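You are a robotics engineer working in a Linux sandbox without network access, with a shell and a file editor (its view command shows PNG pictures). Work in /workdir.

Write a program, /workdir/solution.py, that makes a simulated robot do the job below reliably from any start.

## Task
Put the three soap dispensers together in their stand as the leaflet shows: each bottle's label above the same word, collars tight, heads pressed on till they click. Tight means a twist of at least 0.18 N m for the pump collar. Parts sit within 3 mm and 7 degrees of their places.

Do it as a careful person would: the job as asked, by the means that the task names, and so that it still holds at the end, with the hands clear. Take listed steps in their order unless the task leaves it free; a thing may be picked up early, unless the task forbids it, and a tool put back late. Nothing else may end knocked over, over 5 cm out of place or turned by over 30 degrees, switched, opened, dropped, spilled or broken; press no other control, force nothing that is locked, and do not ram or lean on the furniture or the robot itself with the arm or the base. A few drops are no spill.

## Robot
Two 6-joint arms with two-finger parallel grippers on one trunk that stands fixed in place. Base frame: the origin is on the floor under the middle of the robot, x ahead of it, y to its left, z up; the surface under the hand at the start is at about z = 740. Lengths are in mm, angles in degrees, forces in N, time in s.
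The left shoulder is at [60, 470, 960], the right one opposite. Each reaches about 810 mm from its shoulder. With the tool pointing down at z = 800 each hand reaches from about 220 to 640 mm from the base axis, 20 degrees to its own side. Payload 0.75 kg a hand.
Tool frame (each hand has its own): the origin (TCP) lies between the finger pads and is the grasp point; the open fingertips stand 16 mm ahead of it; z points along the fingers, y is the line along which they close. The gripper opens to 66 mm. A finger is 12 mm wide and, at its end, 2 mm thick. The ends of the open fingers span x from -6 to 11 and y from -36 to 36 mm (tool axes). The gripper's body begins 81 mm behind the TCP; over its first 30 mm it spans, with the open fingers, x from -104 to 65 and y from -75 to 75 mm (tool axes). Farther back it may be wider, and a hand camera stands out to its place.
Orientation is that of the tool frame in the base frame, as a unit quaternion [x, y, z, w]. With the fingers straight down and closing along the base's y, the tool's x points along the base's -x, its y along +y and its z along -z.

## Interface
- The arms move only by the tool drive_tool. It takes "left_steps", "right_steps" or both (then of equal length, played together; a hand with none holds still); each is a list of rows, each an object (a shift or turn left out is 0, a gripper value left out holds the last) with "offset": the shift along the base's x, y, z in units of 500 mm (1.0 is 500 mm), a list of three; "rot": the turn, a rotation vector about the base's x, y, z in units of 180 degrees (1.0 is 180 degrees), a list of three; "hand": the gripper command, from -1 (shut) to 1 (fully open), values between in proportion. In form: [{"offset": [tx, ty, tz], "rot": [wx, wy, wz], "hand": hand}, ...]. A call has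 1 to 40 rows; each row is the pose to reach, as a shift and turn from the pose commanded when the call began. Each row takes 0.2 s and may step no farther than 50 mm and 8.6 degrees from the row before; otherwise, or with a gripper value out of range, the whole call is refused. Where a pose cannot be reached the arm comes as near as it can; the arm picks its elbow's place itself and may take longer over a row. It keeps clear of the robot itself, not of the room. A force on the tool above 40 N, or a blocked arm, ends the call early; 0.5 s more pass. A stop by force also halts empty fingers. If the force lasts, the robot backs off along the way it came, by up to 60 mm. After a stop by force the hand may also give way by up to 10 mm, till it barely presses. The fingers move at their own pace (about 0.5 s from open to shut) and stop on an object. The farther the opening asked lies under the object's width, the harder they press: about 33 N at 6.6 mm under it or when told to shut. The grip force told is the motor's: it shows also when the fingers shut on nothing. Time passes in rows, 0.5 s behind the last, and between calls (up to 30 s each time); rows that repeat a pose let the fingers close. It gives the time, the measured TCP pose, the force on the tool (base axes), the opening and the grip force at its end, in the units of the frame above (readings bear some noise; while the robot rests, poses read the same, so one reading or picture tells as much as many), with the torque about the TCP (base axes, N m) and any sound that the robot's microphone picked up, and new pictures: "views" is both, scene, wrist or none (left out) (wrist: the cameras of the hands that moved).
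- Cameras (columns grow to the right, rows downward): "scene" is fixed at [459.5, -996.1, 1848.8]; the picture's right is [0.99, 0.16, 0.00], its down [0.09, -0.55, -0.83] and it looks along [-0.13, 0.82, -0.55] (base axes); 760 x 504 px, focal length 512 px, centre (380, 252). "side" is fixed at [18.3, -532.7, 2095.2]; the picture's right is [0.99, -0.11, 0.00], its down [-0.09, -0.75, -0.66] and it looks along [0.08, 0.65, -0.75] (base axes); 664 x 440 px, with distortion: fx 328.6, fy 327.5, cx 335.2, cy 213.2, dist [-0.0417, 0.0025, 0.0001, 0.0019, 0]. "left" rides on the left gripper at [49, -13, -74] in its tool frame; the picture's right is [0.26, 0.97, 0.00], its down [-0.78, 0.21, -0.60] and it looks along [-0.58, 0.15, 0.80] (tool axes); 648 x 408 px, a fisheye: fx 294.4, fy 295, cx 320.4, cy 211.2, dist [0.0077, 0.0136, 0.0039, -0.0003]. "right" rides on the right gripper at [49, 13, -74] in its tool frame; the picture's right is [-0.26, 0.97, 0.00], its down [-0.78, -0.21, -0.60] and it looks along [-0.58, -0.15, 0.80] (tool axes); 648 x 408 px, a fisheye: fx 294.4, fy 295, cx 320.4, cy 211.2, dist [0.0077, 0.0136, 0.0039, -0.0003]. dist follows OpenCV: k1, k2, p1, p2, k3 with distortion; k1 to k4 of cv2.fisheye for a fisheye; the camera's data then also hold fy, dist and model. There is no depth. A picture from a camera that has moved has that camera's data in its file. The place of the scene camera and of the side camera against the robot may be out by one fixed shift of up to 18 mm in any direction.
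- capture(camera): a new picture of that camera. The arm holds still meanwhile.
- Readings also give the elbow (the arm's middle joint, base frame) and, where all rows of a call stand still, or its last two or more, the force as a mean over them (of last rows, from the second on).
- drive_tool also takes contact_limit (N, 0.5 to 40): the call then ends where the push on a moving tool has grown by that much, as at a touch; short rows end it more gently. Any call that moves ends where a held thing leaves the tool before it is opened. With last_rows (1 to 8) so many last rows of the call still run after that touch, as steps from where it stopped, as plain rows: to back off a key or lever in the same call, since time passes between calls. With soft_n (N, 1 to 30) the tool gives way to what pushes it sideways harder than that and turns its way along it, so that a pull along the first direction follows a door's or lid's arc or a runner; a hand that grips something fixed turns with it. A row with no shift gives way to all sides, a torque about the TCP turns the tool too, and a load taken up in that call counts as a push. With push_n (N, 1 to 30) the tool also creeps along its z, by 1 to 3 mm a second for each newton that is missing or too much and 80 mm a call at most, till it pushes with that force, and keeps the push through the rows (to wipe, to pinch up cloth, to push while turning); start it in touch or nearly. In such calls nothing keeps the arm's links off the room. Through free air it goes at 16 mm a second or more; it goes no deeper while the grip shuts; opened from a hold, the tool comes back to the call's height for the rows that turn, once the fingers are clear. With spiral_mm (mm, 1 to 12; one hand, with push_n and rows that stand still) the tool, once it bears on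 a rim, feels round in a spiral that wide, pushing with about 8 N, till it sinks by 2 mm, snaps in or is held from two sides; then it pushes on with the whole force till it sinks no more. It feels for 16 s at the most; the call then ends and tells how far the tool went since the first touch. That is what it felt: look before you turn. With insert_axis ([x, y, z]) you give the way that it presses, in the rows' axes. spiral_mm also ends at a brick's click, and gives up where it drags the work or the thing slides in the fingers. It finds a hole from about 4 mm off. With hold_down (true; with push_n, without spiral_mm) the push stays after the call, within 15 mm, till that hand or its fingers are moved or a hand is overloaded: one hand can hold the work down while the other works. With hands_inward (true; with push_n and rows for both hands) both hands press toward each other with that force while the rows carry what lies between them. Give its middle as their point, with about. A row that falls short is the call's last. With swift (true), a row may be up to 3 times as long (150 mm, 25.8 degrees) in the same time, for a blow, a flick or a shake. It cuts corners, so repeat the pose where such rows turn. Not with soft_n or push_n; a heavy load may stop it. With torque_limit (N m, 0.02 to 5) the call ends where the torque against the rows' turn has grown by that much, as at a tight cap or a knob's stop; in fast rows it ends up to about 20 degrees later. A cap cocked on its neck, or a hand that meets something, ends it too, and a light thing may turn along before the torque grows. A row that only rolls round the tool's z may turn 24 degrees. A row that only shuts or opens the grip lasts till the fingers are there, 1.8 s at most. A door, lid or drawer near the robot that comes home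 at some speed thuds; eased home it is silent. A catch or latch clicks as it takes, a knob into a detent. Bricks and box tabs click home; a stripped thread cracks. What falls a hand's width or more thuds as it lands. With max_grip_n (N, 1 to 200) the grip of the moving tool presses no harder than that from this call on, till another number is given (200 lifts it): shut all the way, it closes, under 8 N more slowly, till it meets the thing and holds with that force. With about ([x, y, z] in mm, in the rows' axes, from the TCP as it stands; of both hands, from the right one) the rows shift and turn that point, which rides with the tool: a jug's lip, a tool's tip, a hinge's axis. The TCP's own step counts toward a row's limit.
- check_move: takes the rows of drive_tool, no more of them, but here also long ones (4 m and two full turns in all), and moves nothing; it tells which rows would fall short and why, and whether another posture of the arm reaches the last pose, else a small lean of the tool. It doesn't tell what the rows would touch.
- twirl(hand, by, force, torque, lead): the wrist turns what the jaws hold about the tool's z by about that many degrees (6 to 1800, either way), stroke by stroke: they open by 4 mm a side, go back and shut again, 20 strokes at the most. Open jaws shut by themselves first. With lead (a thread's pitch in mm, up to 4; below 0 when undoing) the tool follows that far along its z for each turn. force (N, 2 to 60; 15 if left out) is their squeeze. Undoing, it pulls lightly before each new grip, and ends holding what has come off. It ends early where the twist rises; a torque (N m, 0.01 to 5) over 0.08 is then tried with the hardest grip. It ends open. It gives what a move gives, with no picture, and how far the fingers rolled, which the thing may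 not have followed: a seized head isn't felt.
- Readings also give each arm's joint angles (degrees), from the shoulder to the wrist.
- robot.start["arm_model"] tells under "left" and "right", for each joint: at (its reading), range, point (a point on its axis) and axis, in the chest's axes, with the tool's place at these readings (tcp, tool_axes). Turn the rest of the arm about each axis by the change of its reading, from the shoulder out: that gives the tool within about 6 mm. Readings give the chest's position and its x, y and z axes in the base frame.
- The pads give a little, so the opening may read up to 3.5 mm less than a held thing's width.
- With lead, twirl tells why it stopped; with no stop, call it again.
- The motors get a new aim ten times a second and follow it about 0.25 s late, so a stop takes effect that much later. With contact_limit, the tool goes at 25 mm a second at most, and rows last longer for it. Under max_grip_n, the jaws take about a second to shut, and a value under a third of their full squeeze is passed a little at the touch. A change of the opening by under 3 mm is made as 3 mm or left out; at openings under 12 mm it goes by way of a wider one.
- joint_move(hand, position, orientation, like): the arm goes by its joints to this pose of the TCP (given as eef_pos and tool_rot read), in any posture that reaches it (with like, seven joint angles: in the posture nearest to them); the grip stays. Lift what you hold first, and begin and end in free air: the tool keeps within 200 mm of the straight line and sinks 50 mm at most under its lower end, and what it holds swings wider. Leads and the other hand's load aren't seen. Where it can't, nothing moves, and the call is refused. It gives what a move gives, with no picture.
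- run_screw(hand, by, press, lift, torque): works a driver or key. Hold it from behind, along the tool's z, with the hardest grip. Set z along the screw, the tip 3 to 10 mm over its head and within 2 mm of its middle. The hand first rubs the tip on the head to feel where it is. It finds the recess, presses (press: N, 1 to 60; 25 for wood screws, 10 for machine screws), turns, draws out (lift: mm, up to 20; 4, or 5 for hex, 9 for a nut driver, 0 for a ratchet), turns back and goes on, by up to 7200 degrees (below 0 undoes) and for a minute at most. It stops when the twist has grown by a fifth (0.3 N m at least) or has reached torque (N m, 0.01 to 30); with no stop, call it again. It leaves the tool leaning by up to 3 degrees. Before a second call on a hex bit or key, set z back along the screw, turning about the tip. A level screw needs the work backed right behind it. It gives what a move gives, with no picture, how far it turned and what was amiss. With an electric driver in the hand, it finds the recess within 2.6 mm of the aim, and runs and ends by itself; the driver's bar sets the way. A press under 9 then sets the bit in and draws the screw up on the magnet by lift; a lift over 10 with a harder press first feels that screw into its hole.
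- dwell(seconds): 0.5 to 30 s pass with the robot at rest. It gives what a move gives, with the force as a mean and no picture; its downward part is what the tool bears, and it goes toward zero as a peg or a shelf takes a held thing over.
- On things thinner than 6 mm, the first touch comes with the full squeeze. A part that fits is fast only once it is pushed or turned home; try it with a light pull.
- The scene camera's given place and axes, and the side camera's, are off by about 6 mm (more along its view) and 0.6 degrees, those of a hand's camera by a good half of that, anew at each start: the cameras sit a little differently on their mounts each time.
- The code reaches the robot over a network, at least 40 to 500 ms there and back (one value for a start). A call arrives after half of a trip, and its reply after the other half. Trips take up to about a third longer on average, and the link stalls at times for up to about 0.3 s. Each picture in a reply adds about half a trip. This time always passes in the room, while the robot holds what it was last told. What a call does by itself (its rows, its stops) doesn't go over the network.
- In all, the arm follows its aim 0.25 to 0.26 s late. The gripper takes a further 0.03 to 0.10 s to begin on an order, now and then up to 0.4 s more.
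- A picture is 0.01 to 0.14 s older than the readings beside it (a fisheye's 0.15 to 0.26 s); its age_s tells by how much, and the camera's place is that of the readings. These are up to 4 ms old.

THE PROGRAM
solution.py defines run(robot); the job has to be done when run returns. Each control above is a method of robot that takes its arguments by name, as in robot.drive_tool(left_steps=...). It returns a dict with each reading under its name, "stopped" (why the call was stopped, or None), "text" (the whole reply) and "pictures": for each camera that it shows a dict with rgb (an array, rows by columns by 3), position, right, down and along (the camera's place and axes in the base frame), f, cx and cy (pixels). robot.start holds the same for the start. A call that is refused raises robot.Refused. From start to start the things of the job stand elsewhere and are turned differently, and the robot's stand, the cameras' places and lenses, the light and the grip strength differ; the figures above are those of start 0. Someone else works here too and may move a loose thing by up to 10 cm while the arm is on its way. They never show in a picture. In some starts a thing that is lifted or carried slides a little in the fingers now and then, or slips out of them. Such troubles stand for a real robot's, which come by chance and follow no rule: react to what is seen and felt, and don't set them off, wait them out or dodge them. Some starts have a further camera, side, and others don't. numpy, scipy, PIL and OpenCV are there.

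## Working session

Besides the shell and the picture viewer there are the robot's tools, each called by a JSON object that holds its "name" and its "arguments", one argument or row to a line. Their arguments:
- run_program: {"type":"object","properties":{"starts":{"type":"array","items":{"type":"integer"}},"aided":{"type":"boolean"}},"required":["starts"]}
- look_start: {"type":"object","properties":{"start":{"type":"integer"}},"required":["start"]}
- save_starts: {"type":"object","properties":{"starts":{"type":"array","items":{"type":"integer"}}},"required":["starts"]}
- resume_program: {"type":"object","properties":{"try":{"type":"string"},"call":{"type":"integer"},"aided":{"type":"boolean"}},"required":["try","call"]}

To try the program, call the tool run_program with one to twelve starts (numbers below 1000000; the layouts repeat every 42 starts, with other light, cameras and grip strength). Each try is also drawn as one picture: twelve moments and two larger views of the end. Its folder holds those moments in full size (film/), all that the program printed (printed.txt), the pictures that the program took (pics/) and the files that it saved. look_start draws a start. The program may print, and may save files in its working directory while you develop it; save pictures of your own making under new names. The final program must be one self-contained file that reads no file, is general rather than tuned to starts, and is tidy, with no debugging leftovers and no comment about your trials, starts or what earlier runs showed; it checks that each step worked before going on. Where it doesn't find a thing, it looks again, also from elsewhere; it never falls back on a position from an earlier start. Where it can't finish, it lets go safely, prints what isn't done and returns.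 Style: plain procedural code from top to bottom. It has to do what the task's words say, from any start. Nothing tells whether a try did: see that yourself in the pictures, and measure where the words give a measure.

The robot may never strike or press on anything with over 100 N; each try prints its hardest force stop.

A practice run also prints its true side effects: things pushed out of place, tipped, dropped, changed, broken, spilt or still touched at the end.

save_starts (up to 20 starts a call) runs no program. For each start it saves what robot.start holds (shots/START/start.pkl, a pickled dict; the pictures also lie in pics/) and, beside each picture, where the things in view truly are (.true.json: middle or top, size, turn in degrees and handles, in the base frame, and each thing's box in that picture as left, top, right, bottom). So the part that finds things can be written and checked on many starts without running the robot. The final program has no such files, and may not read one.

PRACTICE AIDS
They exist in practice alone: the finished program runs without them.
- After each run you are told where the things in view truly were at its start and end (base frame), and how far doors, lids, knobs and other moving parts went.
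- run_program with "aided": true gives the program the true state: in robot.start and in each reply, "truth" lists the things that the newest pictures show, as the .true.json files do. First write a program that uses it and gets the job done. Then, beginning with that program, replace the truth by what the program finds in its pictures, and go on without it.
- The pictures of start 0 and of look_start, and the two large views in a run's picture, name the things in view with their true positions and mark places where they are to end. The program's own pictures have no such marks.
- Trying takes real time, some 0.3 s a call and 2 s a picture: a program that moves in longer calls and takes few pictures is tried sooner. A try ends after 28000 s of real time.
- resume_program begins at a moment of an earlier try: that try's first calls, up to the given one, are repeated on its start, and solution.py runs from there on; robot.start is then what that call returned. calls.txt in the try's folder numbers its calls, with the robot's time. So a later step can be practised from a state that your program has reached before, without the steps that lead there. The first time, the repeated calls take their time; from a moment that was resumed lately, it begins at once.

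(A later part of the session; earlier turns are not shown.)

```bash
cd /workdir; cat src/c_camera.py src/d_shapes.py
```

```text
# ---------------------------------------------------------------- hand cameras and their calibration

# Corners of a finger (x, depth behind the pad, z in tool axes): at the tip, halfway up, at the knuckle, at the rail.
FINGER = np.array([[[-.83, -.12, 16], [8.45, 1.78, 16], [8.5, 0, 16], [-1, 2, 16]],
                   [[-17.57, 4.59, -30], [17.73, 21.69, -30], [20, 0, -30], [-12, 20, -30]],
                   [[-22, 5, -51], [32.5, 22, -51], [32, 3, -51], [-15, 22, -51]],
                   [[-12, 5, -62], [37, 22, -62], [36, 4, -62], [-12, 24, -62]],
                   [[-10, 5, -81], [28, 40, -81], [28, 5, -81], [-10, 40, -81]]])


def to_pixels(view, rays):
    """Fisheye projection of points in the camera's axes."""
    radius = np.hypot(rays[..., 0], rays[..., 1]) + 1e-9
    angle = np.arctan2(radius, rays[..., 2])
    k, a2 = view['dist'], angle * angle
    scale = angle * (1 + a2 * (k[0] + a2 * (k[1] + a2 * (k[2] + a2 * k[3])))) / radius
    return rays[..., :2] * scale[..., None] * view['focal'] + view['centre']


def to_rays(view, pixels):
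    xy = (pixels - view['centre']) / view['focal']
    bent = norm(xy) + 1e-9
    angle, k = bent, view['dist']
    for _ in range(6):
        a2 = angle * angle
        angle = bent / (1 + a2 * (k[0] + a2 * (k[1] + a2 * (k[2] + a2 * k[3]))))
    return np.concatenate([xy * (np.sin(angle) / bent)[..., None], np.cos(angle)[..., None]], -1)


def project(view, points):
    return to_pixels(view, (points - view['eye']) @ view['axes'])


def aim_view(view):
    """Where the camera truly stood, by the present calibration."""
    hand = view['hand']
    p, R = view['tool'] = forward(hand, view['q'] + S['offset'][hand])
    place, axes = S['mount'][hand]
    view['eye'] = p + R @ (place + S['shift'][hand])
    view['axes'] = R @ rot(S['lean'][hand]) @ axes
    view.pop('clear', None)


def keep_view(hand, picture):
    axes = Rotation.from_matrix(np.array([picture['right'], picture['down'], picture['along']]).T).as_matrix()
    p, R = forward(hand, S['q'][hand])
    if hand not in S['mount']:
        S['mount'][hand] = R.T @ (picture['position'] - p), R.T @ axes
    q = inverse(hand, p, axes @ S['mount'][hand][1].T)
    view = {'hand': hand, 'rgb': np.ascontiguousarray(picture['rgb'], np.uint8), 'gap': opening(hand),
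            'q': S['q'][hand] if q is None else q, 'dist': picture['dist'],
            'focal': np.array([picture['f'], picture['fy']]), 'centre': np.array([picture['cx'], picture['cy']])}
    aim_view(view)
    S['view'][hand] = view


def on_tool(view, points):
    return points @ view['tool'][1].T + view['tool'][0]


def clear_mask(view, margin):
    """1 where neither a finger nor the lens's rim is in the way."""
    hidden = np.zeros(view['rgb'].shape[:2], np.uint8)
    for side in (1, -1):
        corners = (FINGER + [0, view['gap'] / 2, 0]) * [1, side, 1]
        for low, high in zip(corners, corners[1:]):
            rings = np.linspace(low, high, 4)
            for pair in zip(rings, rings[1:]):
                pixels = project(view, on_tool(view, np.vstack(pair))).round().astype(np.int32)
                cv2.fillConvexPoly(hidden, cv2.convexHull(pixels), 1)
    rows, columns = np.indices(hidden.shape)
    hidden[np.hypot(columns - view['centre'][0], rows - view['centre'][1]) > 318] = 1
    return 1 - cv2.dilate(hidden, np.ones((2 * margin + 1, 2 * margin + 1), np.uint8))


def clear_map(view):
    if 'clear' not in view:
        view['clear'] = clear_mask(view, 3)
        view['clear'][[0, 1, 2, -3, -2, -1]] = view['clear'][:, [0, -1]] = 0
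    return view['clear']


def pixel_values(image, pixels):
    height, width = image.shape
    return image[np.clip(pixels[..., 1] + .5, 0, height - 1).astype(int),
                 np.clip(pixels[..., 0] + .5, 0, width - 1).astype(int)]


def is_clear(view, pixels):
    return pixel_values(clear_map(view), pixels) > 0


def sample(image, pixels):
    """The picture between its pixels, at a table of places."""
    pixels = pixels.astype(np.float32)
    return cv2.remap(image, pixels[..., 0], pixels[..., 1], cv2.INTER_LINEAR, borderMode=cv2.BORDER_REPLICATE)


def finger_misses(view, grey, span):
    """How far the fingers' outlines lie from where they are expected, and how the mount changes that."""
    lines = np.linspace(FINGER[0, :2], FINGER[1, :2], 15)[1:13].transpose(1, 0, 2) + [0, view['gap'] / 2, 0]
    points = on_tool(view, np.array([lines, lines * [1, -1, 1]]))
    pixels = project(view, points)
    normal = unit(np.gradient(pixels, axis=2))[..., ::-1] * [1, -1]
    normal *= np.sign(((pixels - pixels[:, ::-1]) * normal).sum((2, 3), keepdims=True))
    points, pixels, normal = points.reshape(-1, 3), pixels.reshape(-1, 2), normal.reshape(-1, 2)
    steps = np.arange(-span, span + .1, .25)
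    slope = ndimage.gaussian_filter1d(sample(grey, pixels[:, None] + steps[:, None] * normal[:, None]), 4, order=1)
    changes = [-np.broadcast_to(axis, points.shape) for axis in view['tool'][1].T]
    changes += [np.radians(np.cross(points - view['eye'], axis)) for axis in view['tool'][1].T]
    effect = np.array([((project(view, points + .1 * change) - pixels) * normal).sum(1) * 10 for change in changes])
    seen = slope.max(1) > 1.5
    return -steps[slope.argmax(1)][seen], effect.T[seen]


def matched_rays(views):
    """Rays to features that two pictures share."""
    sift = cv2.SIFT_create(nfeatures=1200, contrastThreshold=.015, enable_precise_upscale=True)
    rays, marks, found = [], [], []
    for view in views:
        keys, mark = sift.detectAndCompute(cv2.cvtColor(view['rgb'], cv2.COLOR_RGB2GRAY), 255 * clear_mask(view, 7))
        rays.append(to_rays(view, np.array([key.pt for key in keys]).reshape(-1, 2)))
        marks.append(np.sqrt(mark / mark.sum(1, keepdims=True)) if len(keys) > 10 else None)
    for i in range(len(views)):
        for j in range(i):
            if marks[i] is None or marks[j] is None:
                continue
            likeness = marks[i] @ marks[j].T
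            own, best = np.arange(len(likeness)), likeness.argmax(1)
            first, mutual = likeness[own, best], likeness.argmax(0)[best] == own
            likeness[own, best] = 0
            good = mutual & (1 - first < .55 * (1 - likeness.max(1)))
            if good.sum() >= 10:
                found.append((np.full(good.sum(), i), np.full(good.sum(), j), rays[i][good], rays[j][best[good]]))
    return [np.concatenate(column) for column in zip(*found)]


def calibrate(views, matches):
    """Joint offsets and camera mounts that make the shared rays meet."""
    first, second, rays_a, rays_b = matches
    prior = np.tile([1., .6, .6, 3.5, 2.5, 2.5, 3.5, 3.5, 3.5, .4, .4, .4], 2) ** -2.
    own = {hand: [view for view in views if view['hand'] == hand] for hand in HANDS}
    greys = {hand: np.mean([view['rgb'].mean(2, np.float32) for view in own[hand]], 0) for hand in HANDS}
    x = np.zeros(24)
    for width in (30, 20, 15, 10, 6, 4, 3, 2, 1.5, 1.2, 1, 1, .8, .7, .7, .7, None):
        for k, hand in enumerate(HANDS):
            S['offset'][hand], S['shift'][hand], S['lean'][hand] = np.split(x[12 * k:12 * k + 12], [6, 9])
        effect = np.zeros((len(views), 6, 24))
        for view, J in zip(views, effect):
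            aim_view(view)
            hand, k = view['hand'], 12 * HANDS.index(view['hand'])
            J[:, k:k + 6] = jacobian(hand, view['q'] + S['offset'][hand], view['eye'])
            J[:3, k + 6:k + 9] = J[3:, k + 9:k + 12] = view['tool'][1]
        eyes, axes = np.array([v['eye'] for v in views]), np.array([v['axes'] for v in views])
        a, b = np.einsum('nij,nj->ni', axes[first], rays_a), np.einsum('nij,nj->ni', axes[second], rays_b)
        base, normal = eyes[second] - eyes[first], np.cross(a, b)
        scale = 294 / np.sqrt(norm(np.cross(base, a)) ** 2 + norm(np.cross(base, b)) ** 2 + 400)
        miss = (normal * base).sum(1) * scale
        if width is None:
            return np.mean(abs(miss) < 1)
        turn_a, turn_b = np.radians(np.cross(a, np.cross(b, base))), np.radians(np.cross(b, np.cross(base, a)))
        G = (np.einsum('nk,nkm->nm', np.hstack([-normal, turn_a]), effect[first]) +
             np.einsum('nk,nkm->nm', np.hstack([normal, turn_b]), effect[second])) * scale[:, None]
        weight = .25 / (1 + (miss / width) ** 2) ** 2
        H, g = G.T @ (G * weight[:, None]) + np.diag(prior), G.T @ (weight * miss) + prior * x
        for k, hand in enumerate(HANDS if width < 2.5 else ()):
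            miss, G = finger_misses(own[hand][0], greys[hand], 5 * width ** 2 + 2)
            weight, mount = 6 / (1 + (miss / width ** 3) ** 2), slice(12 * k + 6, 12 * k + 12)
            H[mount, mount] += G.T @ (G * weight[:, None])
            g[mount] += G.T @ (weight * miss)
        x = x - np.linalg.solve(H, g)


# ---------------------------------------------------------------- shapes, and fitting their outlines to pictures

# A shape has rounds (radius, from z, to z) and bores about its z axis, blocks and pockets (middle, half sizes,
# corner radius). Its x axis is the way of the spout, the label or the stand's words.
PITCH = 90
SHAPES = {
    'seal': {'rounds': [(7.7, 0, 6.4), (12.1, 6.4, 9)], 'bores': [(6.3, 0, 9)]},
    'collar': {'rounds': [(17.1, 0, 18)], 'bores': [(6.5, 14.4, 18), (13.3, 0, 14.4)]},
    'spring': {'rounds': [(8.4, 0, 15.5)], 'bores': [(6.9, 0, 15.5)]},
    'head': {'rounds': [(11, 0, 13), (13, 13, 19.2), (11.1, 19.2, 21)], 'bores': [(4.5, 0, 10)],
             'blocks': [((24, 0, 16.1), (12.4, 3.9, 3.1), 1)]},
    'pump': {'rounds': [(2.4, -73.5, -25), (5.5, -25, 0), (11.8, 0, 1.8), (5.9, 1.8, 21), (3.8, 21, 30.5)]},
    'bottle': {'rounds': [(12.3, 88, 107)], 'bores': [(8.8, 60, 107)],
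               'blocks': [((0, 0, 44.8), (24.9, 24.9, 44.8), 4)]},
    'stand': {'blocks': [((0, 0, 17), (39.7, 134.8, 17), 1)],
              'pockets': [((0, k * PITCH, 23), (26.5, 26.5, 11), 0) for k in (-1, 0, 1)]},
    'rack': {'blocks': [((0, 0, 4), (45, 95, 4), 1), ((0, 0, 42), (18, 85, 42), 1)]},
    'board': {'blocks': [((0, 0, -6), (175, 440, 6), 1)]},
}


def skin_points(shape):
    """Points on the outer edges of each piece of a shape."""
    ring = np.array([rot_z(angle)[:, 0] for angle in range(0, 360, 30)])
    pieces = [np.vstack([r * ring + low * UP, r * ring + high * UP]) for r, low, high in shape.get('rounds', ())]
    return pieces + [box_points(*np.transpose([np.subtract(middle, half), np.add(middle, half)]), step=45)
                     for middle, half, _ in shape.get('blocks', ())]


def box_points(*ranges, step=20):
    grid = np.meshgrid(*[np.linspace(low, high, int((high - low) / step) + 2) for low, high in ranges])
    return np.stack(grid, -1).reshape(-1, 3)


def new_thing(kind, p, R, **more):
    pieces = skin_points(SHAPES[kind])
    skin = np.vstack(pieces)
    middle = np.array([0, 0, (skin[:, 2].min() + skin[:, 2].max()) / 2])
    return dict(kind=kind, shape=SHAPES[kind], p=np.array(p, float), R=R, pieces=pieces, skin=skin, middle=middle,
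                radius=norm(skin - middle).max(), spacing={'board': 12, 'stand': 5, 'rack': 5, 'bottle': 2.5}.get(kind, 1.5),
                pivot=10 * UP if kind == 'pump' else middle, lengthwise=False, **more)


def box_distance(excess):
    return norm(np.maximum(excess, 0)) + np.minimum(excess.max(-1), 0)


def distance(shape, points):
    """Signed distance of points, given in the shape's own axes."""
    radius, z = norm(points[..., :2]), points[..., 2]

    def to_round(r, low, high, extra=0):
        return box_distance(np.stack([radius - r, abs(z - (low + high) / 2) - (high - low) / 2 - extra], -1))
    solid = np.min([to_round(*part) for part in shape.get('rounds', ())] +
                   [box_distance(abs(points - middle) - half + corner) - corner
                    for middle, half, corner in shape.get('blocks', ())], 0)
    for bore in shape.get('bores', ()):
        solid = np.maximum(solid, -to_round(*bore, .6))
    for middle, half, _ in shape.get('pockets', ()):
        solid = np.maximum(solid, -box_distance(abs(points - middle) - half - [0, 0, .6]))
    return solid


def in_thing(thing, points):
    return (points - thing['p']) @ thing['R']


def on_thing(thing, points):
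    return np.asarray(points, float) @ thing['R'].T + thing['p']


def outline(shape, eye, spacing):
    """Points and tangents of the edges that face an eye, all in the shape's own axes."""
    points, tangents = [], []

    def add_line(a, b):
        count = int(norm(b - a) / spacing + .6)
        points.append(a + np.outer((np.arange(count) + .5) / max(count, 1), b - a))
        tangents.append(np.tile(unit(b - a), (count, 1)))
    rounds, bores = shape.get('rounds', []), shape.get('bores', [])
    for r, low, high in rounds + bores:
        angle = np.linspace(0, 2 * np.pi, int(2 * np.pi * r / spacing) + 4, endpoint=False)
        ring = np.stack([np.cos(angle), np.sin(angle), 0 * angle], 1)
        for z, out in ((low, -1), (high, 1)):
            rim = r * ring + z * UP
            if (r, low, high) in rounds:
                edge = distance(shape, rim + .8 * (ring + out * UP)) > .9
            else:
                edge = (distance(shape, rim + .5 * (ring + out * UP)) > -.2) & (abs(distance(shape, rim)) < .2)
            points.append(rim[edge])
            tangents.append(np.cross(UP, ring)[edge])
        if (r, low, high) in rounds and norm(eye[:2]) > r:
            for side in (1, -1):
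                foot = rot_z(heading(eye) + side * np.degrees(np.arccos(r / norm(eye[:2]))))[:, 0] * r
                add_line(foot + low * UP, foot + high * UP)
    for middle, half, corner in shape.get('blocks', []) + shape.get('pockets', []):
        for along, u, v in (np.roll(np.eye(3), k, 0) for k in range(3)):
            for a, b in ((u, v), (u, -v), (-u, v), (-u, -v)):
                core = middle + (a + b) * (np.array(half) - corner)
                facing = [(eye - core) @ face > corner for face in (a, b)]
                normal = unit(a + b)
                if facing[0] != facing[1]:
                    normal = unit(np.cross(along, eye - core))
                    normal *= np.sign(normal @ (a + b))
                if corner < 2 and (corner or (a + b)[2] > 0) or facing[0] != facing[1] and corner:
                    reach = along * (np.array(half) - corner)
                    add_line(core + corner * normal - reach, core + corner * normal + reach)
    points, tangents = np.vstack(points), np.vstack(tangents)
    toward = unit(eye - points)[:, None] * np.r_[0, .7:20:1.3, np.geomspace(21, 120, 14)][:, None]
    seen = distance(shape, points[:, None] + toward).min(1) > -.25
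    return points[seen], tangents[seen]


def seen_outline(thing, view, covers=()):
    """A thing's edges in a picture: points, pixels and the edges' directions there (as doubled angles)."""
    eye = in_thing(thing, view['eye'])
    points, tangents = outline(thing['shape'], eye, thing['spacing'] * max(1, norm(eye) / 200))
    points, tangents = on_thing(thing, points), tangents @ thing['R'].T
    pixels = project(view, points)
    way = unit(project(view, points + .1 * tangents) - pixels)
    seen = is_clear(view, pixels)
    line = np.linspace(middle_of(thing), view['eye'], 30)
    beside_board = thing['kind'] != 'board' and inside_board(line[0]) < 0
    for cover in [*covers, S['board']] if beside_board else covers:
        if distance(cover['shape'], in_thing(cover, line)).min() < thing['radius'] + 8 and len(points):
            sight = np.linspace(points + 2 * unit(view['eye'] - points), view['eye'], 50)
            seen &= distance(cover['shape'], in_thing(cover, sight)).min(0) > 1.5
    doubled = np.stack([way[:, 1] ** 2 - way[:, 0] ** 2, -2 * way[:, 0] * way[:, 1]], 1)
    return points[seen], pixels[seen], doubled[seen]


def edge_strength(view, pixels, doubled, blur):
    """0 to 1: how plainly the picture has an edge of the right direction at each pixel."""
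    size, flat = view['rgb'].shape[1::-1], pixels.reshape(-1, 2)
    low = np.clip(flat.min(0) - 3 * blur - 3, 0, np.subtract(size, 8)).astype(int)
    high = np.clip(flat.max(0) + 3 * blur + 4, low + 8, size).astype(int)
    patch = cv2.GaussianBlur(view['rgb'][low[1]:high[1], low[0]:high[0]].astype(np.float32), (0, 0), blur)
    gx, gy = cv2.Sobel(patch, -1, 1, 0, scale=1 / 8), cv2.Sobel(patch, -1, 0, 1, scale=1 / 8)
    gain = (blur ** 2 + .6) / (cv2.blur(patch.mean(2), (15, 15)) + 30) ** 2
    field = np.dstack([(gx * gx - gy * gy).sum(2) * gain, 2 * (gx * gy).sum(2) * gain]).astype(np.float32)
    strength = np.sqrt(np.maximum((sample(field, pixels - low) * doubled).sum(-1), 0))
    return strength / (strength + .08)


def fit(thing, views, spread, covers=(), rounds=7, axes=np.eye(3)):
    """Shift and turn a thing till its outline lies on the pictures' edges.

    The spread (mm and degrees, along and about the axes) is how far it may be off. Returns a copy with the mean strength of those edges as its score."""
    thing, spread = dict(thing), np.array(spread, float)
    random, cover, moved = np.random.default_rng(0), np.diag(spread ** 2), np.zeros(6)
    for step in range(rounds + 1):
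        if step in (0, 2, 4):
            edges = [(view, *seen_outline(thing, view, covers)) for view in views]
            edges = [(view, in_thing(thing, points), doubled) for view, points, _, doubled in edges if len(points) > 5]
        if not edges:
            return dict(thing, score=0., count=0)
        tries = random.multivariate_normal(np.zeros(6), cover, 1 if step == rounds else 240 if step else 700)
        tries[0] = 0
        total, count = 0, 0
        pivot = on_thing(thing, thing['pivot'])
        for view, local, doubled in edges:
            points = on_thing(thing, local)
            pixels = project(view, points)
            changes = [np.broadcast_to(axis, points.shape) for axis in axes.T]
            changes += [np.radians(np.cross(axis, points - pivot)) for axis in axes.T]
            effect = np.array([project(view, points + change) - pixels for change in changes])
            shifts = (tries @ effect.reshape(6, -1)).reshape(len(tries), -1, 2)
            blur = np.clip(.3 * shifts.std(0).mean(), .7, 3.5)
            total = total + edge_strength(view, pixels + shifts, doubled, blur).sum(1)
            count += len(points)
        if step == rounds:
            return dict(thing, score=float(total[0] / count), count=count)
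        merit = total / count - .004 * (((moved + tries) / (spread + 1e-6)) ** 2).sum(1)
        best = tries[np.argsort(-merit)[:14]]
        change = best[:4].mean(0) if step else best[0]
        cover = .8 * (best - change).T @ (best - change) / len(best) + .1 * cover
        moved += change
        turn = rot(axes @ change[3:])
        thing['R'], thing['p'] = turn @ thing['R'], pivot + axes @ change[:3] + turn @ (thing['p'] - pivot)
```

```bash
cd /workdir; cat src/e_room.py src/f_plan.py
```

```text
# ---------------------------------------------------------------- keeping clear of the room

FINGER_POINTS = np.vstack([np.linspace(low, high, count, endpoint=False).reshape(-1, 3)
                           for low, high, count in zip(FINGER, FINGER[1:], (7, 2, 1, 2))])
# The fingers' rail, the box on one side of it and the camera on the other.
PALM_POINTS = np.vstack([box_points((-28, 20), (-75, 75), (-100, -76), step=31),
                         box_points((0, 50), (-25, 25), (-35, 0), step=36) @ rot_y(25).T + [-105, 0, -92],
                         box_points((42, 67), (-24, 24), (-92, -69), step=30)])
ARM_RADIUS = 42
# The front and the top of the robot's own base.
BASE_CORNER = np.array([185, 842])
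BOARD_THICKNESS = 12
WRIST_REACH = 598


def middle_of(thing):
    return on_thing(thing, thing['middle'])


def is_among(thing, things):
    return any(thing is other for other in things)


def of_kind(kind, things=None):
    return [thing for thing in (S['things'] if things is None else things) if thing['kind'] == kind]


def standing_things(skip=()):
    return [thing for thing in S['things'] if not is_among(thing, [*skip, *S['held'].values()])]


def inside_board(points):
    """How far points lie inside the board's edges, seen from above."""
    return (SHAPES['board']['blocks'][0][1] - abs(in_thing(S['board'], points)))[..., :2].min(-1)


def ground_under(points, margin=0):
    return S['board']['p'][2] - BOARD_THICKNESS * (inside_board(points) < -margin)


def over_ground(points):
    """Heights over the board or the table, with a slope for the step between them."""
    return points[:, 2] - S['board']['p'][2] - np.clip(2 * inside_board(points) + 2, -BOARD_THICKNESS, 0)


def from_leaflets(points):
    return (points - S['leaflets'][0]) @ S['leaflets'][1]


def from_things(points, things, radius=0.):
    """The least distance between some balls and the things or the leaflets, up to 30 mm."""
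    radius = np.broadcast_to(radius, len(points))
    least = min(30, (from_leaflets(points) - radius).min())
    for thing in things:
        near = norm(points - middle_of(thing)) - radius < thing['radius'] + least
        if near.any():
            least = min(least, (distance(thing['shape'], in_thing(thing, points[near])) - radius[near]).min())
    return least


def hand_points(gap):
    finger = FINGER_POINTS + [0, gap / 2, 0]
    return np.vstack([finger, finger * [1, -1, 1], PALM_POINTS])


def clearance(hand, q, gap, things):
    """How far the arm stays above the ground, and from all else."""
    elbow, wrist, p, R, _ = links(hand, q + S['offset'][hand])
    points = hand_points(gap) @ R.T + p
    balls = np.vstack([np.linspace(p - 135 * R[:, 2], wrist, 3), np.linspace(wrist, elbow, 6)[1:]])
    radius = np.r_[np.zeros(len(points)), np.full(len(balls), ARM_RADIUS)]
    points = np.vstack([points, balls])
    from_base = (box_distance(points[:, ::2] - BASE_CORNER) - radius).min()
    return (over_ground(points) - radius).min(), min(from_base, from_things(points, things, radius))


def lifted(hand, q, level):
    """The same way of the tool with all that it carries above a level, drawn in from the leaflets and full stretch."""
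    p, R = forward(hand, q + S['offset'][hand])
    points, load = hand_points(opening(hand)), S['held'][hand]
    if load is not None:
        points = np.vstack([points, on_thing(load['hold'], load['skin'])])
    points = points @ R.T + p
    rise = max(0, level - points[:, 2].min())
    p = p + rise * UP
    away = S['leaflets'][1] * [1, 1, 0]
    p = p + away / norm(away) ** 2 * np.clip(25 - from_leaflets(points + rise * UP).min(), 0, rise / 2)
    wrist = p - WRIST_TO_TCP * R[:, 2] - shoulder(hand)
    reach = max(WRIST_REACH, norm(wrist - rise * UP))
    p = p - unit(wrist * [1, 1, 0]) * max(0, norm(wrist[:2]) - np.sqrt(reach ** 2 - wrist[2] ** 2))
    higher = inverse(hand, p, R)
    return q if higher is None or rise == 0 else np.clip(higher - S['offset'][hand], JOINT_LOW, JOINT_HIGH)


def safe_level():
    tops = [on_thing(thing, thing['skin'])[:, 2].max() for thing in standing_things()]
    return max(tops + [S['board']['p'][2] + 118]) + 22


def follow(hand, corners, speed=33, **options):
    """Along a row of close postures, at an even pace with a gentle start and end."""
    corners = np.array([S['q'][hand], *corners])
    frames = [forward(hand, q) for q in corners]
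    steps = [max(norm(a[0] - b[0]) / speed, norm(rotvec(a[1] @ b[1].T)) / 6.5, abs(turn).max() / 11, 1e-6)
             for a, b, turn in zip(frames, frames[1:], np.diff(corners, axis=0))]
    along = np.r_[0, np.cumsum(steps)]
    for count in range(1, 400):
        pace = np.minimum(1, np.minimum(.4 * np.arange(1, count + 1), .3 * np.arange(count, 0, -1)))
        if pace.sum() >= along[-1]:
            break
    marks = np.cumsum(pace) / pace.sum() * along[-1]
    path = list(np.transpose([np.interp(marks, along, column) for column in corners.T])) + [corners[-1]]
    while len(path) > 40 and drive({hand: path[:30]})['whole']:
        path = path[30:]
    if len(path) <= 40 and drive({hand: path}, **options)['whole']:
        trim_aim(hand, corners[-1])
    unhindered(S['reply'])
    if norm(forward(hand, S['q'][hand])[0] - frames[-1][0]) > 16:
        raise Trouble('the %s arm did not get to its goal' % hand)


def rising(hand, q, level):
    low = forward(hand, q)[0][2] - 110
    return [lifted(hand, q, height) for height in np.linspace(min(low, level), level, 16)]


def rise(hand, **options):
    follow(hand, rising(hand, S['q'][hand], safe_level()), **options)


def cross(hand, goal, **options):
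    """Up over everything, across, and down to a posture."""
    start, level = S['q'][hand], safe_level()
    across = [lifted(hand, q, level) for q in np.linspace(start, goal, 24)]
    follow(hand, rising(hand, start, level) + across + rising(hand, goal, level)[::-1] + [goal], **options)


def parking(hand):
    return joints_for(hand, np.array([270, -470. * SIDE[hand], 990]), tool_frame(-10 * SIDE[hand]))


def is_parked(hand):
    return abs(parking(hand) - S['q'][hand]).max() < 5


def park(hand):
    if not is_parked(hand):
        cross(hand, parking(hand))


def travel(hand, goal, **options):
    if goal is None:
        raise Trouble('the %s arm does not reach there' % hand)
    park(OTHER[hand])
    cross(hand, goal, **options)


# ---------------------------------------------------------------- choosing how to hold a thing and where to put it

# Width between the pads, height of the pads' contact on the thing, the fingertips' lead over that contact, squeeze.
GRIPS = {'bottle': (49.8, 76, 9, 200), 'seal': (24.2, 7.7, 3.2, 14), 'pump': (11.8, 12, 6, 200),
         'collar': (34.2, 11.5, 6.5, 200), 'spring': (16.8, 10.5, 5, 12), 'head': (26, 16, 6, 200),
         'rack': (36, 77, 7, 200)}
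GRIP_YAWS = {'bottle': (0, 90, 180, -90), 'rack': (90, -90),
             'head': [side + yaw for yaw in (0, 20, -20, 38, -38, 50, -50) for side in (0, 180)]}
# A head that lies on its side is taken from the spout's tip to the back of its cap.
LENGTHWISE_YAWS = (90, -90, 78, -78, 102, -102)
SPINS = range(-180, 180, 15)
TILTS = (0, 12, -12, 24, -24, 35, -35, 45, -45, 55)
STEEP_TILTS = (-55, 68, -68, 80, -80, 90, -90, 105, -105, 120, -120, 135, -135, 150, -150, 180)
# Let go at this lean, a thing still rights itself.
RIGHTING = {'bottle': 10, 'seal': 38, 'collar': 34, 'spring': 24, 'head': 20}


def contact_on_tool(thing):
    return np.array([2.5, 0, 16 - GRIPS[thing['kind']][2]])


def contact_on_thing(thing):
    return np.array([11.7 * thing['lengthwise'], 0, GRIPS[thing['kind']][1]])


def width_of(thing):
    return 49.4 if thing['lengthwise'] else GRIPS[thing['kind']][0]


def wide_gap(thing):
    return min(66, width_of(thing) + 14)


def tilt_of(R):
    return np.degrees(np.arccos(np.clip(R[2, 2], -1, 1)))


def is_tilted(thing):
    return bool(tilt_of(thing['R']) > 8)


def nearer_hand(point):
    return min(HANDS, key=lambda hand: norm(point - shoulder(hand)))


def raised(thing, p, R):
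    """How much higher than at p the pads have to touch a thing for the fingers to clear the ground."""
    points = (hand_points(wide_gap(thing)) - contact_on_tool(thing)) @ R.T + p
    return max(0, 2 - over_ground(points).min())


def approach(thing, R):
    return -R[:, 2] if is_tilted(thing) else UP


def pose_cost(hand, p, R, point, gap, things, away, limit=np.inf):
    """How awkward it is to reach a pose of the tool from that far away; infinite where it can't be done."""
    postures = []
    for place in (p, p + away):
        postures.append(joints_for(hand, place, R, point, 2))
        if postures[-1] is None:
            return np.inf
    low, high = postures
    tight = np.minimum(postures - JOINT_LOW, JOINT_HIGH - postures).min(0)
    cost = np.maximum(0, 14 - tight).sum() + max(0, 60 - low[2]) + abs(low[[3, 5]]).sum() / 40
    cost += sum(25 for other, place, axes in S['failed'] if other == hand and norm(place - p) < 110
                and np.trace(axes.T @ R) > 2.85)
    least = 12
    for q, width in ((low, gap), ((low + high) / 2, gap), (high, 66)):
        if cost + 3 * (12 - least) > limit:
            return np.inf
        above, beside = clearance(hand, q, width, things)
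        least = min(least, beside)
        if above < 1.5 or least < 2:
            return np.inf
    return cost + 3 * (12 - least)


def cheapest(hand, thing, options, things, lift, limit):
    """The best of some options (cost, place of the pads' contact, tool axes) under a limit, or None."""
    best = None
    for cost, p, R in sorted(options, key=lambda option: option[0]):
        if cost >= limit:
            break
        rise_by = raised(thing, p, R)
        if rise_by < max(6.5 * is_tilted(thing), 1.2 * GRIPS[thing['kind']][2]):
            cost += 6 * rise_by + (0 if is_tilted(thing) else 25 * max(0, rise_by - 1.5))
            away = lift * UP if lift else 45 * approach(thing, R)
            cost += pose_cost(hand, p + rise_by * UP, R, contact_on_tool(thing), wide_gap(thing), things, away,
                              limit - cost)
            if cost < limit:
                limit, best = cost, (cost, p, R)
    return best


def apart_from(point, things):
    """The things, but for those of a dispenser that stands at this point."""
    stacked = [part for stack in S['stacks'] for part in stack if norm((stack[0]['p'] - point)[:2]) < 30]
    return [thing for thing in things if not is_among(thing, stacked)]


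def plan_transfer(thing, places, others, beside, lift, limit=np.inf):
    """The cheapest hand, grip and goal for moving a thing. For a grip, places() gives the options at the goal."""
    kind = thing['kind']
    groups = [[yaw] for yaw in GRIP_YAWS[kind]] if kind in GRIP_YAWS else [SPINS]
    groups += [[yaw] for yaw in LENGTHWISE_YAWS if kind == 'head' and is_tilted(thing)]
    drawn_out = 85 if kind == 'pump' and not is_tilted(thing) else 0
    others, best = apart_from(thing['p'], others), {'cost': limit}
    for tilt, yaws, hand in itertools.product(TILTS + STEEP_TILTS * is_tilted(thing), groups, HANDS):
        thing = dict(thing, lengthwise=kind == 'head' and yaws[0] in LENGTHWISE_YAWS)
        # A finger hides a pump from a camera that looks straight down, and a spout is in the way of a slanting grip.
        slant = abs((yaws[0] + 90) % 180 - 90) * (kind == 'head' and not thing['lengthwise'])
        extra = 40 * (kind == 'pump' and tilt < -15) + max(0, slant - 30) * (1 + 2 * is_tilted(thing))
        tools = [thing['R'] @ tool_frame(yaw, tilt) for yaw in yaws]
        options = [(extra + tilt_of(-R) / 2, on_thing(thing, contact_on_thing(thing)), R) for R in tools]
        start = cheapest(hand, thing, options, others, drawn_out, best['cost'])
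        if start:
            options = [(start[0] + cost + tilt_of(-R), p, R) for cost, p, R in places(thing, tool_frame(yaws[0], tilt))]
            end = cheapest(hand, thing, options, beside, lift, best['cost'])
            if end:
                grip = thing['R'].T @ start[2]
                R = end[2] @ grip.T
                best = {'cost': end[0], 'hand': hand, 'grip': grip, 'lengthwise': thing['lengthwise'],
                        'p': end[1] - R @ contact_on_thing(thing), 'R': R}
    return best if 'hand' in best else {'cost': np.inf}


def room_round(spots, things):
    return np.min([distance(thing['shape'], in_thing(thing, spots + 3 * UP)) for thing in things], 0)


def free_spots(thing, others, ghosts):
    """Level spots with room round them that are handy for one arm or for both, and how awkward each is."""
    spots = box_points((200, 620), (-560, 640), (0, 0), step=14)[::2]
    spots[:, 2] = ground_under(spots)
    width = {'bottle': 35, 'head': 30}.get(thing['kind'], thing['radius'])
    width = max(width, thing['radius']) if is_tilted(thing) else width
    rim = (width + 12) * np.array([rot_z(angle)[:, 0] for angle in range(0, 360, 45)])
    level = (inside_board(spots) > width + 8) | (inside_board(spots) < -width - 20)
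    level &= over_table(spots[:, None] + rim).all(1) & (from_leaflets(spots) > 90)
    room = room_round(spots, others + ghosts) - width
    tall = room_round(spots, [other for other in others + ghosts[-1:] if other['kind'] in ('bottle', 'stand', 'rack')])
    crowding = np.maximum(0, 40 - room) + np.maximum(0, 75 - tall) + 15 * (inside_board(spots) < 0)
    crowding[~level | (room < 22)] = np.inf
    reach = np.array([norm((spots - shoulder(hand))[:, :2]) for hand in HANDS])
    awkward = (np.maximum(0, reach - 500) + np.maximum(0, 340 - reach)) / 4
    chosen = []
    for cost in [*awkward, awkward.sum(0)] * 2:
        cost = cost + crowding + norm((spots - thing['p'])[:, :2]) / 80
        for _, spot in chosen:
            cost[norm(spots - spot) < 55] = np.inf
        if cost.min() < np.inf:
            chosen.append((crowding[cost.argmin()] + awkward.min(0)[cost.argmin()], spots[cost.argmin()]))
    return chosen


def plan_relay(thing, onward=None, ghosts=()):
    """A transfer to a free spot, from which the onward plan costs little. The thing ends upright if that can be."""
    kind, others, rests = thing['kind'], standing_things([thing]), []
    spots = free_spots(thing, others, list(ghosts))
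    for cost, spot in spots if kind in RIGHTING else ():
        for yaws in [[yaw] for yaw in SPINS[::2]] if kind in GRIP_YAWS else [SPINS]:
            ahead = onward(dict(thing, p=spot, R=rot_z(yaws[0])), others)['cost'] if onward else 0
            rests += [(cost + 2 * ahead, spot, yaw) for yaw in yaws if ahead < np.inf]

    def at_lean(held, grip, lean):
        R, contact = rot(lean * grip[:, 1]), contact_on_thing(held)
        return R, R @ (contact - held['middle']) * [1, 1, 0] + ((contact - held['skin']) @ R[2]).max() * UP

    def standing(held, grip):
        for lean in np.linspace(-1, 1, 5) * RIGHTING[kind] if is_tilted(thing) else [0]:
            R, contact = at_lean(held, grip, lean)
            if tilt_of(-R @ grip) < 95:
                yield from ((cost + 1.5 * abs(lean), spot + rot_z(yaw) @ contact, rot_z(yaw) @ R @ grip)
                            for cost, spot, yaw in rests)

    def lying(held, grip):
        for (cost, spot), lean, turn in itertools.product(spots, (85, -85, 70, -70, 100, -100), (0, 20, -20)):
            R, contact = at_lean(held, grip, lean)
            yaw = heading(shoulder(nearer_hand(spot)) - spot) - heading(R[:, 2]) + turn
            cost += abs(turn) + abs(abs(lean) - 85) + 3 * contact[2] + 40 * abs(R[2, 0]) * (kind == 'head')
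            yield cost, spot + rot_z(yaw) @ contact, rot_z(yaw) @ R @ grip
    plan = plan_transfer(thing, standing, others, others, 45) if rests else {'cost': np.inf}
    if plan['cost'] == np.inf and is_tilted(thing):
        plan = plan_transfer(thing, lying, others, others, 45)
    return plan
```

```bash
cd /workdir; cat src/i_handle.py
```

```text
# ---------------------------------------------------------------- picking up and putting down

def keep_hold(thing, p, R):
    thing['hold'] = {'p': R.T @ (thing['p'] - p), 'R': R.T @ thing['R']}


def follow_tool(thing, p, R):
    thing['p'], thing['R'] = p + R @ thing['hold']['p'], R @ thing['hold']['R']


def is_gripping(hand, width):
    return width - 5 < opening(hand) < width + 2.5


def back_off(hand, height=38):
    """Straight up with the fingers as they are; then they open wide for a picture."""
    goal, R = place_of(hand) + height * UP, pose(hand)[1]
    if line_path(hand, goal, R, TIP, 15):
        unhindered(slide(hand, goal, R, speed=15, gap=66, late=True, views='wrist'))
    else:
        rise(hand, gap=66, late=True, views='wrist')


def grip_place(thing, R):
    p = on_thing(thing, contact_on_thing(thing))
    return p + raised(thing, p, R) * UP


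def pick(thing, plan):
    hand, kind, point, tilted = plan['hand'], thing['kind'], contact_on_tool(thing), is_tilted(thing)
    thing['lengthwise'], R = plan['lengthwise'], thing['R'] @ plan['grip']
    travel(hand, joints_for(hand, grip_place(thing, R) + 45 * approach(thing, R), R, point), gap=66, views='wrist')
    spread = [2, 2, .7, 2.5 * tilted, 2.5 * tilted, 2 * (kind in GRIP_YAWS)]
    seen = fit(thing, [S['view'][hand]], spread, standing_things([thing]))
    if seen['score'] < FAINT[kind]:
        S['empty'].append(middle_of(thing))
        lose(thing, 'is no longer where it was')
    thing.update(seen, source={'p': seen['p'], 'R': seen['R']}, spare=None, returns=0)
    R = R if tilted and kind != 'bottle' else thing['R'] @ plan['grip']
    p = grip_place(thing, R)
    unhindered(slide(hand, p + (2 if kind == 'seal' else 1) * UP, R, point, 15, gap=wide_gap(thing)))
    settle(hand, p, R, point, 1.5, 1 if kind == 'seal' else 2)
    hold_still(hand, 0, max_grip_n=min(GRIPS[kind][3], 15 if tilted and kind != 'bottle' else 200))
    if not (is_gripping(hand, width_of(thing)) or tilted and 5 < opening(hand) < wide_gap(thing) - 5):
        S['empty'] += [middle_of(thing)] if opening(hand) < 3 else []
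        hold_still(hand, max(opening(hand), wide_gap(thing)))
        back_off(hand)
        lose(thing, 'did not come between the fingers')
    keep_hold(thing, *pose(hand))
    thing['hold']['p'][1] -= on_thing(thing['hold'], contact_on_thing(thing))[1]
    S['held'][hand] = thing
    if kind == 'pump' and not tilted:
        unhindered(slide(hand, place_of(hand, point) + 85 * UP, pose(hand)[1], point, 20))


def look_at_load(hand):
    """Measure in the newest picture how the held thing sits between the fingers."""
    thing, view = S['held'][hand], S['view'][hand]
    kind, axes = thing['kind'], view['tool'][1]
    follow_tool(thing, *view['tool'])
    held = dict(thing, pivot=contact_on_thing(thing))
    seen = fit(held, [view], [1.5, .5, .7, .5, .5 if kind == 'seal' else 1.5, 1], axes=axes)
    if seen['score'] < PLAIN[kind] + .04 or is_tilted(thing['source']):
        for spread in ([3, .7, 2.5, 1.5, 6, 1.5], [4, .7, 3, 3, 14, 3]):
            slipped = fit(held, [view], spread, axes=axes)
            seen = slipped if slipped['score'] > seen['score'] + .05 else seen
    if seen['count'] > 15:
        if seen['score'] < FAINT[kind] - .04:
            raise Trouble('the %s does not show between the fingers as it should' % kind)
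        thing.update(p=seen['p'], R=seen['R'])
        keep_hold(thing, *view['tool'])


def carry_to(hand, p, R, level=0., speed=10, within=0.):
    """Bring the held thing to a pose; its point at that level counts. Returns how much too high it stays."""
    hold = S['held'][hand]['hold']
    point, p, R = on_thing(hold, level * UP), p + level * R[:, 2], R @ hold['R'].T
    unhindered(slide(hand, p, R, point, speed))
    if within and place_of(hand, point)[2] - p[2] < 5:
        settle(hand, p, R, point, within, 1.8, 4)
    return place_of(hand, point)[2] - p[2]


def let_go(hand):
    thing = S['held'][hand]
    hold_still(hand, max(width_of(thing), opening(hand)) + (9 if thing['kind'] == 'bottle' or is_tilted(thing['source']) else 4.5))
    S['held'][hand] = None
    back_off(hand)


def set_down(hand, p, R, height=45):
    """Put the held thing on the ground, or back into the rack, and see how it has come to rest."""
    thing = S['held'][hand]
    kind, hold = thing['kind'], thing['hold']
    over = joints_for(hand, p + height * UP, R @ hold['R'].T, hold['p'], -6)
    travel(hand, over, views='wrist')
    if height > 45:
        carry_to(hand, p + 78 * UP, R, -73, within=2)
    elif not thing['returns']:
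        look_at_load(hand)
        R = forward(hand, over + S['offset'][hand])[1] @ thing['hold']['R'] if tilt_of(R) > 3 else R
        R = R if joints_for(hand, p, R @ thing['hold']['R'].T, thing['hold']['p']) is not None else thing['R']
        p = at_rest(thing, p + R @ thing['middle'], R)['p']
    carry_to(hand, p + 2 * UP, R, speed=8)
    let_go(hand)
    resting = dict(thing, p=p, R=R)
    if height == 45 and tilt_of(R) < 40:
        resting = at_rest(thing, middle_of(resting), rot(unit(np.cross(R[:, 2], UP)) * tilt_of(R)) @ R)
    far = 2.5 + thing['radius'] * np.radians(tilt_of(R)) / 2
    thing.update(fit(resting, [S['view'][hand]], [far, far, .7, 0, 0, 3 * (kind in GRIP_YAWS)], standing_things([thing])))
    if thing['score'] < (PLAIN if is_tilted(thing['source']) else FAINT)[kind] or is_tilted(thing):
        forget(thing)
        S['lost'].append(middle_of(thing))
    square_up(thing)


def relay(thing, plan):
    pick(thing, plan)
    thing['spare'] = plan
    set_down(plan['hand'], plan['p'], plan['R'])


def put_back(hand):
    """After trouble: find out whether the hand still holds its thing, and if so put it where it can stay."""
    thing = S['held'][hand]
    hold_still(hand)
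    follow_tool(thing, *pose(hand))
    if opening(hand) < 6 or thing['returns'] > 3:
        let_go(hand)
        lose(thing, 'has left the hand')
    place = thing['spare'] or thing['source']
    thing['returns'] += 1
    set_down(hand, place['p'], place['R'], 88 if thing['kind'] == 'pump' and not is_tilted(place) else 45)


def move_rack(goals):
    """Carry the pumps' rack to the handiest of some places. Pumps that ride along are looked for anew."""
    rack = of_kind('rack')[0]
    riders = [pump for pump in of_kind('pump') if distance(rack['shape'], in_thing(rack, pump['p'])) < 8]

    def places(held, grip):
        return [(norm(p - rack['p']) / 10, p + contact_on_thing(held), rack['R'] @ grip) for p in goals]
    plan = plan_transfer(rack, places, standing_things([rack]), standing_things([rack, *riders]), 45)
    if plan['cost'] == np.inf:
        raise Trouble('the rack cannot be moved')
    for pump in riders:
        forget(pump)
    S['lost'] += [plan['p']] if riders else []
    relay(rack, plan)


def set_rack_aside(part):
    rack = of_kind('rack')[0]
    S['rack_home'] = rack['p'] if S['rack_home'] is None else S['rack_home']
    lane = np.linspace(part['p'], part['p'] - [150, 0, 0], 6)
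    taken = np.vstack([on_thing(thing, thing['skin']) for thing in S['things'] if thing['kind'] not in ('rack', 'pump')])

    def is_free(ghost):
        gaps = [distance(ghost['shape'], in_thing(ghost, points) * [1, 1, 0]).min() for points in (taken, lane)]
        return gaps[0] > 15 and gaps[1] > 85 and inside_board(on_thing(ghost, ghost['skin'])).min() > -10
    shifts = box_points((-280, 0), (-450, 450), (0, 0), step=28)[::2]
    move_rack([rack['p'] + shift for shift in shifts if is_free(dict(rack, p=rack['p'] + shift))])


def return_rack():
    if S['rack_home'] is not None:
        if not of_kind('rack'):
            look_again()
        if any(norm(rack['p'] - S['rack_home']) > 20 for rack in of_kind('rack')):
            move_rack([S['rack_home']])


# ---------------------------------------------------------------- fitting the parts

STEPS = ('bottle', 'seal', 'pump', 'collar', 'spring', 'head')
# A part's seat over the origin of the one before it, how high over its seat it is measured, and the room it needs.
SEATS = {'bottle': (12, 38, 70), 'seal': (100.6, 21, 42), 'pump': (9, 88, 95), 'collar': (-11.6, 58, 70),
         'spring': (18, 40, 50), 'head': (33.5, 25, 45)}
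# The way down: heights over the seat, the level on the part that has to be in line there, and within how many mm.
STAGES = {'bottle': [(26, 0, .9), (2, 0, 0)], 'seal': [(9.5, 0, .7), (3.2, 0, 0)],
          'pump': [(78, -73, 2.5), (29, -25, .8), (2, -25, 0)], 'collar': [(32, 15, 1.5), (21.5, 15, .6), (7, 15, 0)],
          'spring': [(28, 0, 1.2), (18, 0, .8), (3, 0, 0)], 'head': [(13, 0, .7), (5, 0, 0)]}


def seat_in(pocket):
    """Where the next part of a dispenser goes."""
    stack = S['stacks'][pocket]
    below = stack[3] if len(stack) == 5 else stack[-1] if stack else None
    foot = on_thing(of_kind('stand')[0], [0, (pocket - 1) * PITCH, 0]) if below is None else below['p']
    return foot + SEATS[STEPS[len(stack)]][0] * UP


def plan_fitting(thing, pocket, others):
    stand, seat = of_kind('stand')[0], seat_in(pocket)
    spins = [0] if thing['kind'] in GRIP_YAWS else SPINS

    def places(held, grip):
        return [(0, seat + contact_on_thing(held), stand['R'] @ rot_z(spin) @ grip) for spin in spins if tilt_of(-grip) < 60]
    return plan_transfer(thing, places, others, apart_from(seat, others), SEATS[thing['kind']][2], 260)


def viewing_posture(hand, seat, R):
    """Over the seat, and so far aside that the camera sees it past the held part."""
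    thing = S['held'][hand]
    hold, tool = thing['hold'], R @ thing['hold']['R'].T
    over = seat + SEATS[thing['kind']][1] * UP
    eye, sight = over + tool @ (S['mount'][hand][0] - hold['p']), tool @ rot_y(-10) @ UP
    target = seat + (10 if thing['kind'] in ('collar', 'seal') else 0) * UP
    back = unit(tool[:, 0] * [1, 1, 0])
    aside = (target - eye - sight * (target - eye)[2] / sight[2]) @ back
    aside = -26 if thing['kind'] == 'bottle' else np.clip(aside, -45, 45)
    for share in (1, .6, .3):
        q = joints_for(hand, over + share * aside * back, tool, hold['p'])
        if q is not None and clearance(hand, q, opening(hand), standing_things())[1] > 6:
            return q
    return joints_for(hand, over, tool, hold['p'], -6)


def look_at_seat(hand, pocket):
    """Measure in the newest picture where the part is that takes the held one."""
    stack = S['stacks'][pocket]
    below = stack[min(len(stack), 4) - 1] if stack else of_kind('stand')[0]
    covers = [thing for thing in S['things'] if thing is not below]
    spin = .4 * (below['kind'] in ('stand', 'bottle'))
    seen = fit(below, [S['view'][hand]], [1.8, 1.8, 1.2, 0, 0, spin], covers)
    if seen['count'] > 20:
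        if seen['score'] < FAINT[below['kind']]:
            S['doubt'].append(pocket)
            raise Trouble('the %s does not show where it was' % below['kind'])
        below.update(seen)


def press_home(hand, snaps):
    hold = S['held'][hand]['hold']
    for force in (12, 16, 22, 28):
        if S['snaps'] == snaps:
            bear_down(hand, force, on_thing(hold, 16 * UP), 1)


def lower_onto(hand, seat, R):
    """Down the stages; where the part catches, up again and a little aside. Returns whether it went all the way."""
    stages = STAGES[S['held'][hand]['kind']]
    for aside in ((0, 0), (1.2, 0), (-1.2, 0), (0, 1.2), (0, -1.2)):
        goal = seat + R @ [*aside, 0]
        if all(carry_to(hand, goal + height * UP, R, level, 10 if within else 6, within) < 5.5
               for height, level, within in stages):
            return True
        carry_to(hand, goal + stages[0][0] * UP, R)
        hold_still(hand, views='wrist')
        look_at_load(hand)
    return False


def inspect(part, stack, views):
    """Whether a part sits on its seat. Its pose is updated either way; one that doesn't show at all is lost."""
    kind, covers = part['kind'], [thing for thing in S['things'] if thing is not part]
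    spin, depth = 2 * (kind in GRIP_YAWS), 1 if kind == 'spring' else 2.5
    for last in (False, True):
        views = views + (look_round(middle_of(part) + 8 * UP, 2, 10 + 50 * (kind == 'bottle')) if last or not views else [])
        level = fit(part, views, [1.8, 1.8, depth, 0, 0, spin], covers)
        free = max((fit(part, views, [size, size, 2 * size, 4 * size, 4 * size, spin], covers) for size in (1.5, 3)),
                   key=lambda pose: pose['score'])
        astray = tilt_of(free['R']) > 6 or norm(free['p'] - part['p']) > 5
        if level['score'] > max(FAINT[kind], free['score'] - .05 if astray else 0) and level['p'][2] < part['p'][2] + 4:
            if last or level['score'] > PLAIN[kind]:
                part.update(level)
                return True
    stack.pop()
    part.update(max(level, free, key=lambda pose: pose['score']))
    if square_up(part)['score'] < FAINT[kind]:
        lose(part, 'is not on its seat')
    return False


def fit_part(thing, pocket, plan):
    hand, kind, stack = plan['hand'], thing['kind'], S['stacks'][pocket]
    pick(thing, plan)
    travel(hand, viewing_posture(hand, seat_in(pocket), plan['R']), views='wrist')
    look_at_load(hand)
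    look_at_seat(hand, pocket)
    seat, snaps = seat_in(pocket), S['snaps']
    R = rot_z(heading(plan['R'][:, 0])) if kind not in GRIP_YAWS else of_kind('stand')[0]['R']
    carry_to(hand, seat + SEATS[kind][1] * UP, R, speed=12)
    if not lower_onto(hand, seat, R):
        raise Trouble('the %s does not go onto its seat' % kind)
    if kind == 'head':
        press_home(hand, snaps)
    thing.update(p=seat + {'collar': 6, 'head': .5}.get(kind, 0) * UP, R=R, turned=0, tight=False)
    stack.append(thing)
    let_go(hand)
    if not inspect(thing, stack, [S['view'][hand]]):
        raise Trouble('the %s sits askew' % kind)
    if kind == 'head' and S['snaps'] == snaps:
        stack.pop()
        raise Trouble('the head did not click')


def install(kind):
    """Fit one more part of a kind, the hardest first; or move it to where that is easier."""
    parts = loose_parts(kind)
    pockets = [k for k, stack in enumerate(S['stacks']) if len(stack) == STEPS.index(kind)]
    shares = [list(enumerate(order)) for order in itertools.permutations(pockets, len(parts))]
    if kind == 'bottle':
        shares = [[(k, of_kind('stand')[0]['colours'].index(bottle['colour'])) for k, bottle in enumerate(parts)]]
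        for bottle in parts:
            if not is_tilted(bottle):
                look_for_label(bottle)
    plans = {}
    for k, pocket in set(itertools.chain(*shares)):
        ready = (kind == 'pump' or not is_tilted(parts[k])) and (kind != 'bottle' or label_known(parts[k]))
        plans[k, pocket] = plan_fitting(parts[k], pocket, standing_things([parts[k]])) if ready else {'cost': np.inf}
    share = min(shares, key=lambda pairs: sum(min(plans[pair]['cost'], 130) for pair in pairs))
    for k, pocket in sorted(share, key=lambda pair: -plans[pair]['cost']):
        part, plan = parts[k], plans[k, pocket]
        if plan['cost'] > 85 and (kind != 'pump' or plan['cost'] == np.inf):
            detour = plan_relay(part, lambda moved, others: plan_fitting(moved, pocket, others))
            if detour['cost'] < 2 * plan['cost'] - 40:
                return relay(part, detour)
        if plan['cost'] < np.inf:
            return fit_part(part, pocket, plan)
    rack = of_kind('rack')[0]
    shut_in = [part for part in parts if 0 < distance(rack['shape'], in_thing(rack, middle_of(part))) < 110]
    if not shut_in or kind == 'pump':
        lose(parts[S['troubles'] % len(parts)], 'is out of reach')
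    set_rack_aside(shut_in[0])


def loose_parts(kind):
    return [thing for thing in of_kind(kind) if not any(is_among(thing, stack) for stack in S['stacks'])]


# ---------------------------------------------------------------- tightening a collar

# A collar is run down with a light grip by this many degrees, and then drawn tight to this twist (N m).
RUN_DOWN, TIGHT = 690, .26
THREAD = 3 / 360


def twist_felt(hand):
    return -np.dot(S['reply'][hand + '_wrist_torque'], pose(hand)[1][:, 2])


def turn_collar(hand, collar, angle, step, **options):
    before = S['q'][hand][5]
    reply = roll(hand, angle, step, **options)
    collar['turned'] += SIDE[hand] * (S['q'][hand][5] - before)
    return reply['stopped']


def draw_tight(hand, collar):
    """Turn slowly till the twist rises, and then bit by bit till it is enough."""
    turn_collar(hand, collar, 6, 1.6)
    free = min(twist_felt(hand), .1)
    if not turn_collar(hand, collar, 70, 2, torque_limit=.2):
        return False
    for _ in range(6):
        turn_collar(hand, collar, 2, 1.1)
        if twist_felt(hand) - max(free, 0) > TIGHT:
            return True
    return False


def tighten(stack):
    bottle, collar = stack[0], stack[3]
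    hand, covers = nearer_hand(collar['p']), [thing for thing in S['things'] if thing is not collar]

    def rim():
        return np.r_[collar['p'][:2], bottle['p'][2] + 106.5 - min(6, THREAD * collar['turned'])]

    def upright():
        return tool_frame(heading(-pose(hand)[1][:, 0]))
    centre = np.array([0, 0, 16.])
    over = joints_for(hand, rim() + 38 * UP, tool_frame(heading(rim() - shoulder(hand))), centre, -5)
    travel(hand, None if over is None else np.r_[over[:5], 0], gap=66, views='wrist')
    seen = fit(collar, [S['view'][hand]], [2, 2, 1.5, 0, 0, 0], covers)
    if seen['score'] < FAINT['collar']:
        S['doubt'].append([other is stack for other in S['stacks']].index(True))
        raise Trouble('the collar does not show where it was')
    collar.update(seen)
    unhindered(slide(hand, rim(), upright(), centre, 12, gap=54))
    for _ in range(12):
        light = min(232, RUN_DOWN - collar['turned'])
        firm = light < 25
        roll(hand, -SIDE[hand] * S['q'][hand][5] - (25 if firm else light / 2))
        settle(hand, rim(), upright(), centre + [2.5 * firm, 0, 0], 1, 2.5, 3)
        hold_still(hand, 0, max_grip_n=200 if firm else 15)
        gripping = is_gripping(hand, GRIPS['collar'][0])
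        if gripping and firm:
            collar['tight'] = draw_tight(hand, collar)
        elif gripping and turn_collar(hand, collar, light, 22, torque_limit=.15):
            collar['turned'] = max(collar['turned'], RUN_DOWN - 232)
        hold_still(hand, 54, firm=0)
        if collar['tight'] or not gripping:
            break
    roll(hand, -SIDE[hand] * S['q'][hand][5])
    for _ in range(3):
        back_off(hand)
        seen = fit(dict(collar, p=rim() - 2.5 * UP), [S['view'][hand]], [3, 3, 1.5, 0, 0, 0], covers)
        if norm((seen['p'] - collar['p'])[:2]) < 4.5 or seen['score'] < FAINT['collar']:
            break
        # The bottle has jammed aslant in its pocket.
        unhindered(slide(hand, seen['p'] + 2.5 * UP, upright(), centre, 12, gap=54))
        hold_still(hand, 0, max_grip_n=8)
        slide(hand, rim(), upright(), centre, 3)
        hold_still(hand, 54, firm=0)
    if seen['score'] > FAINT['collar']:
        collar.update(seen)
    if not collar['tight']:
        raise Trouble('the collar has not come tight')
```

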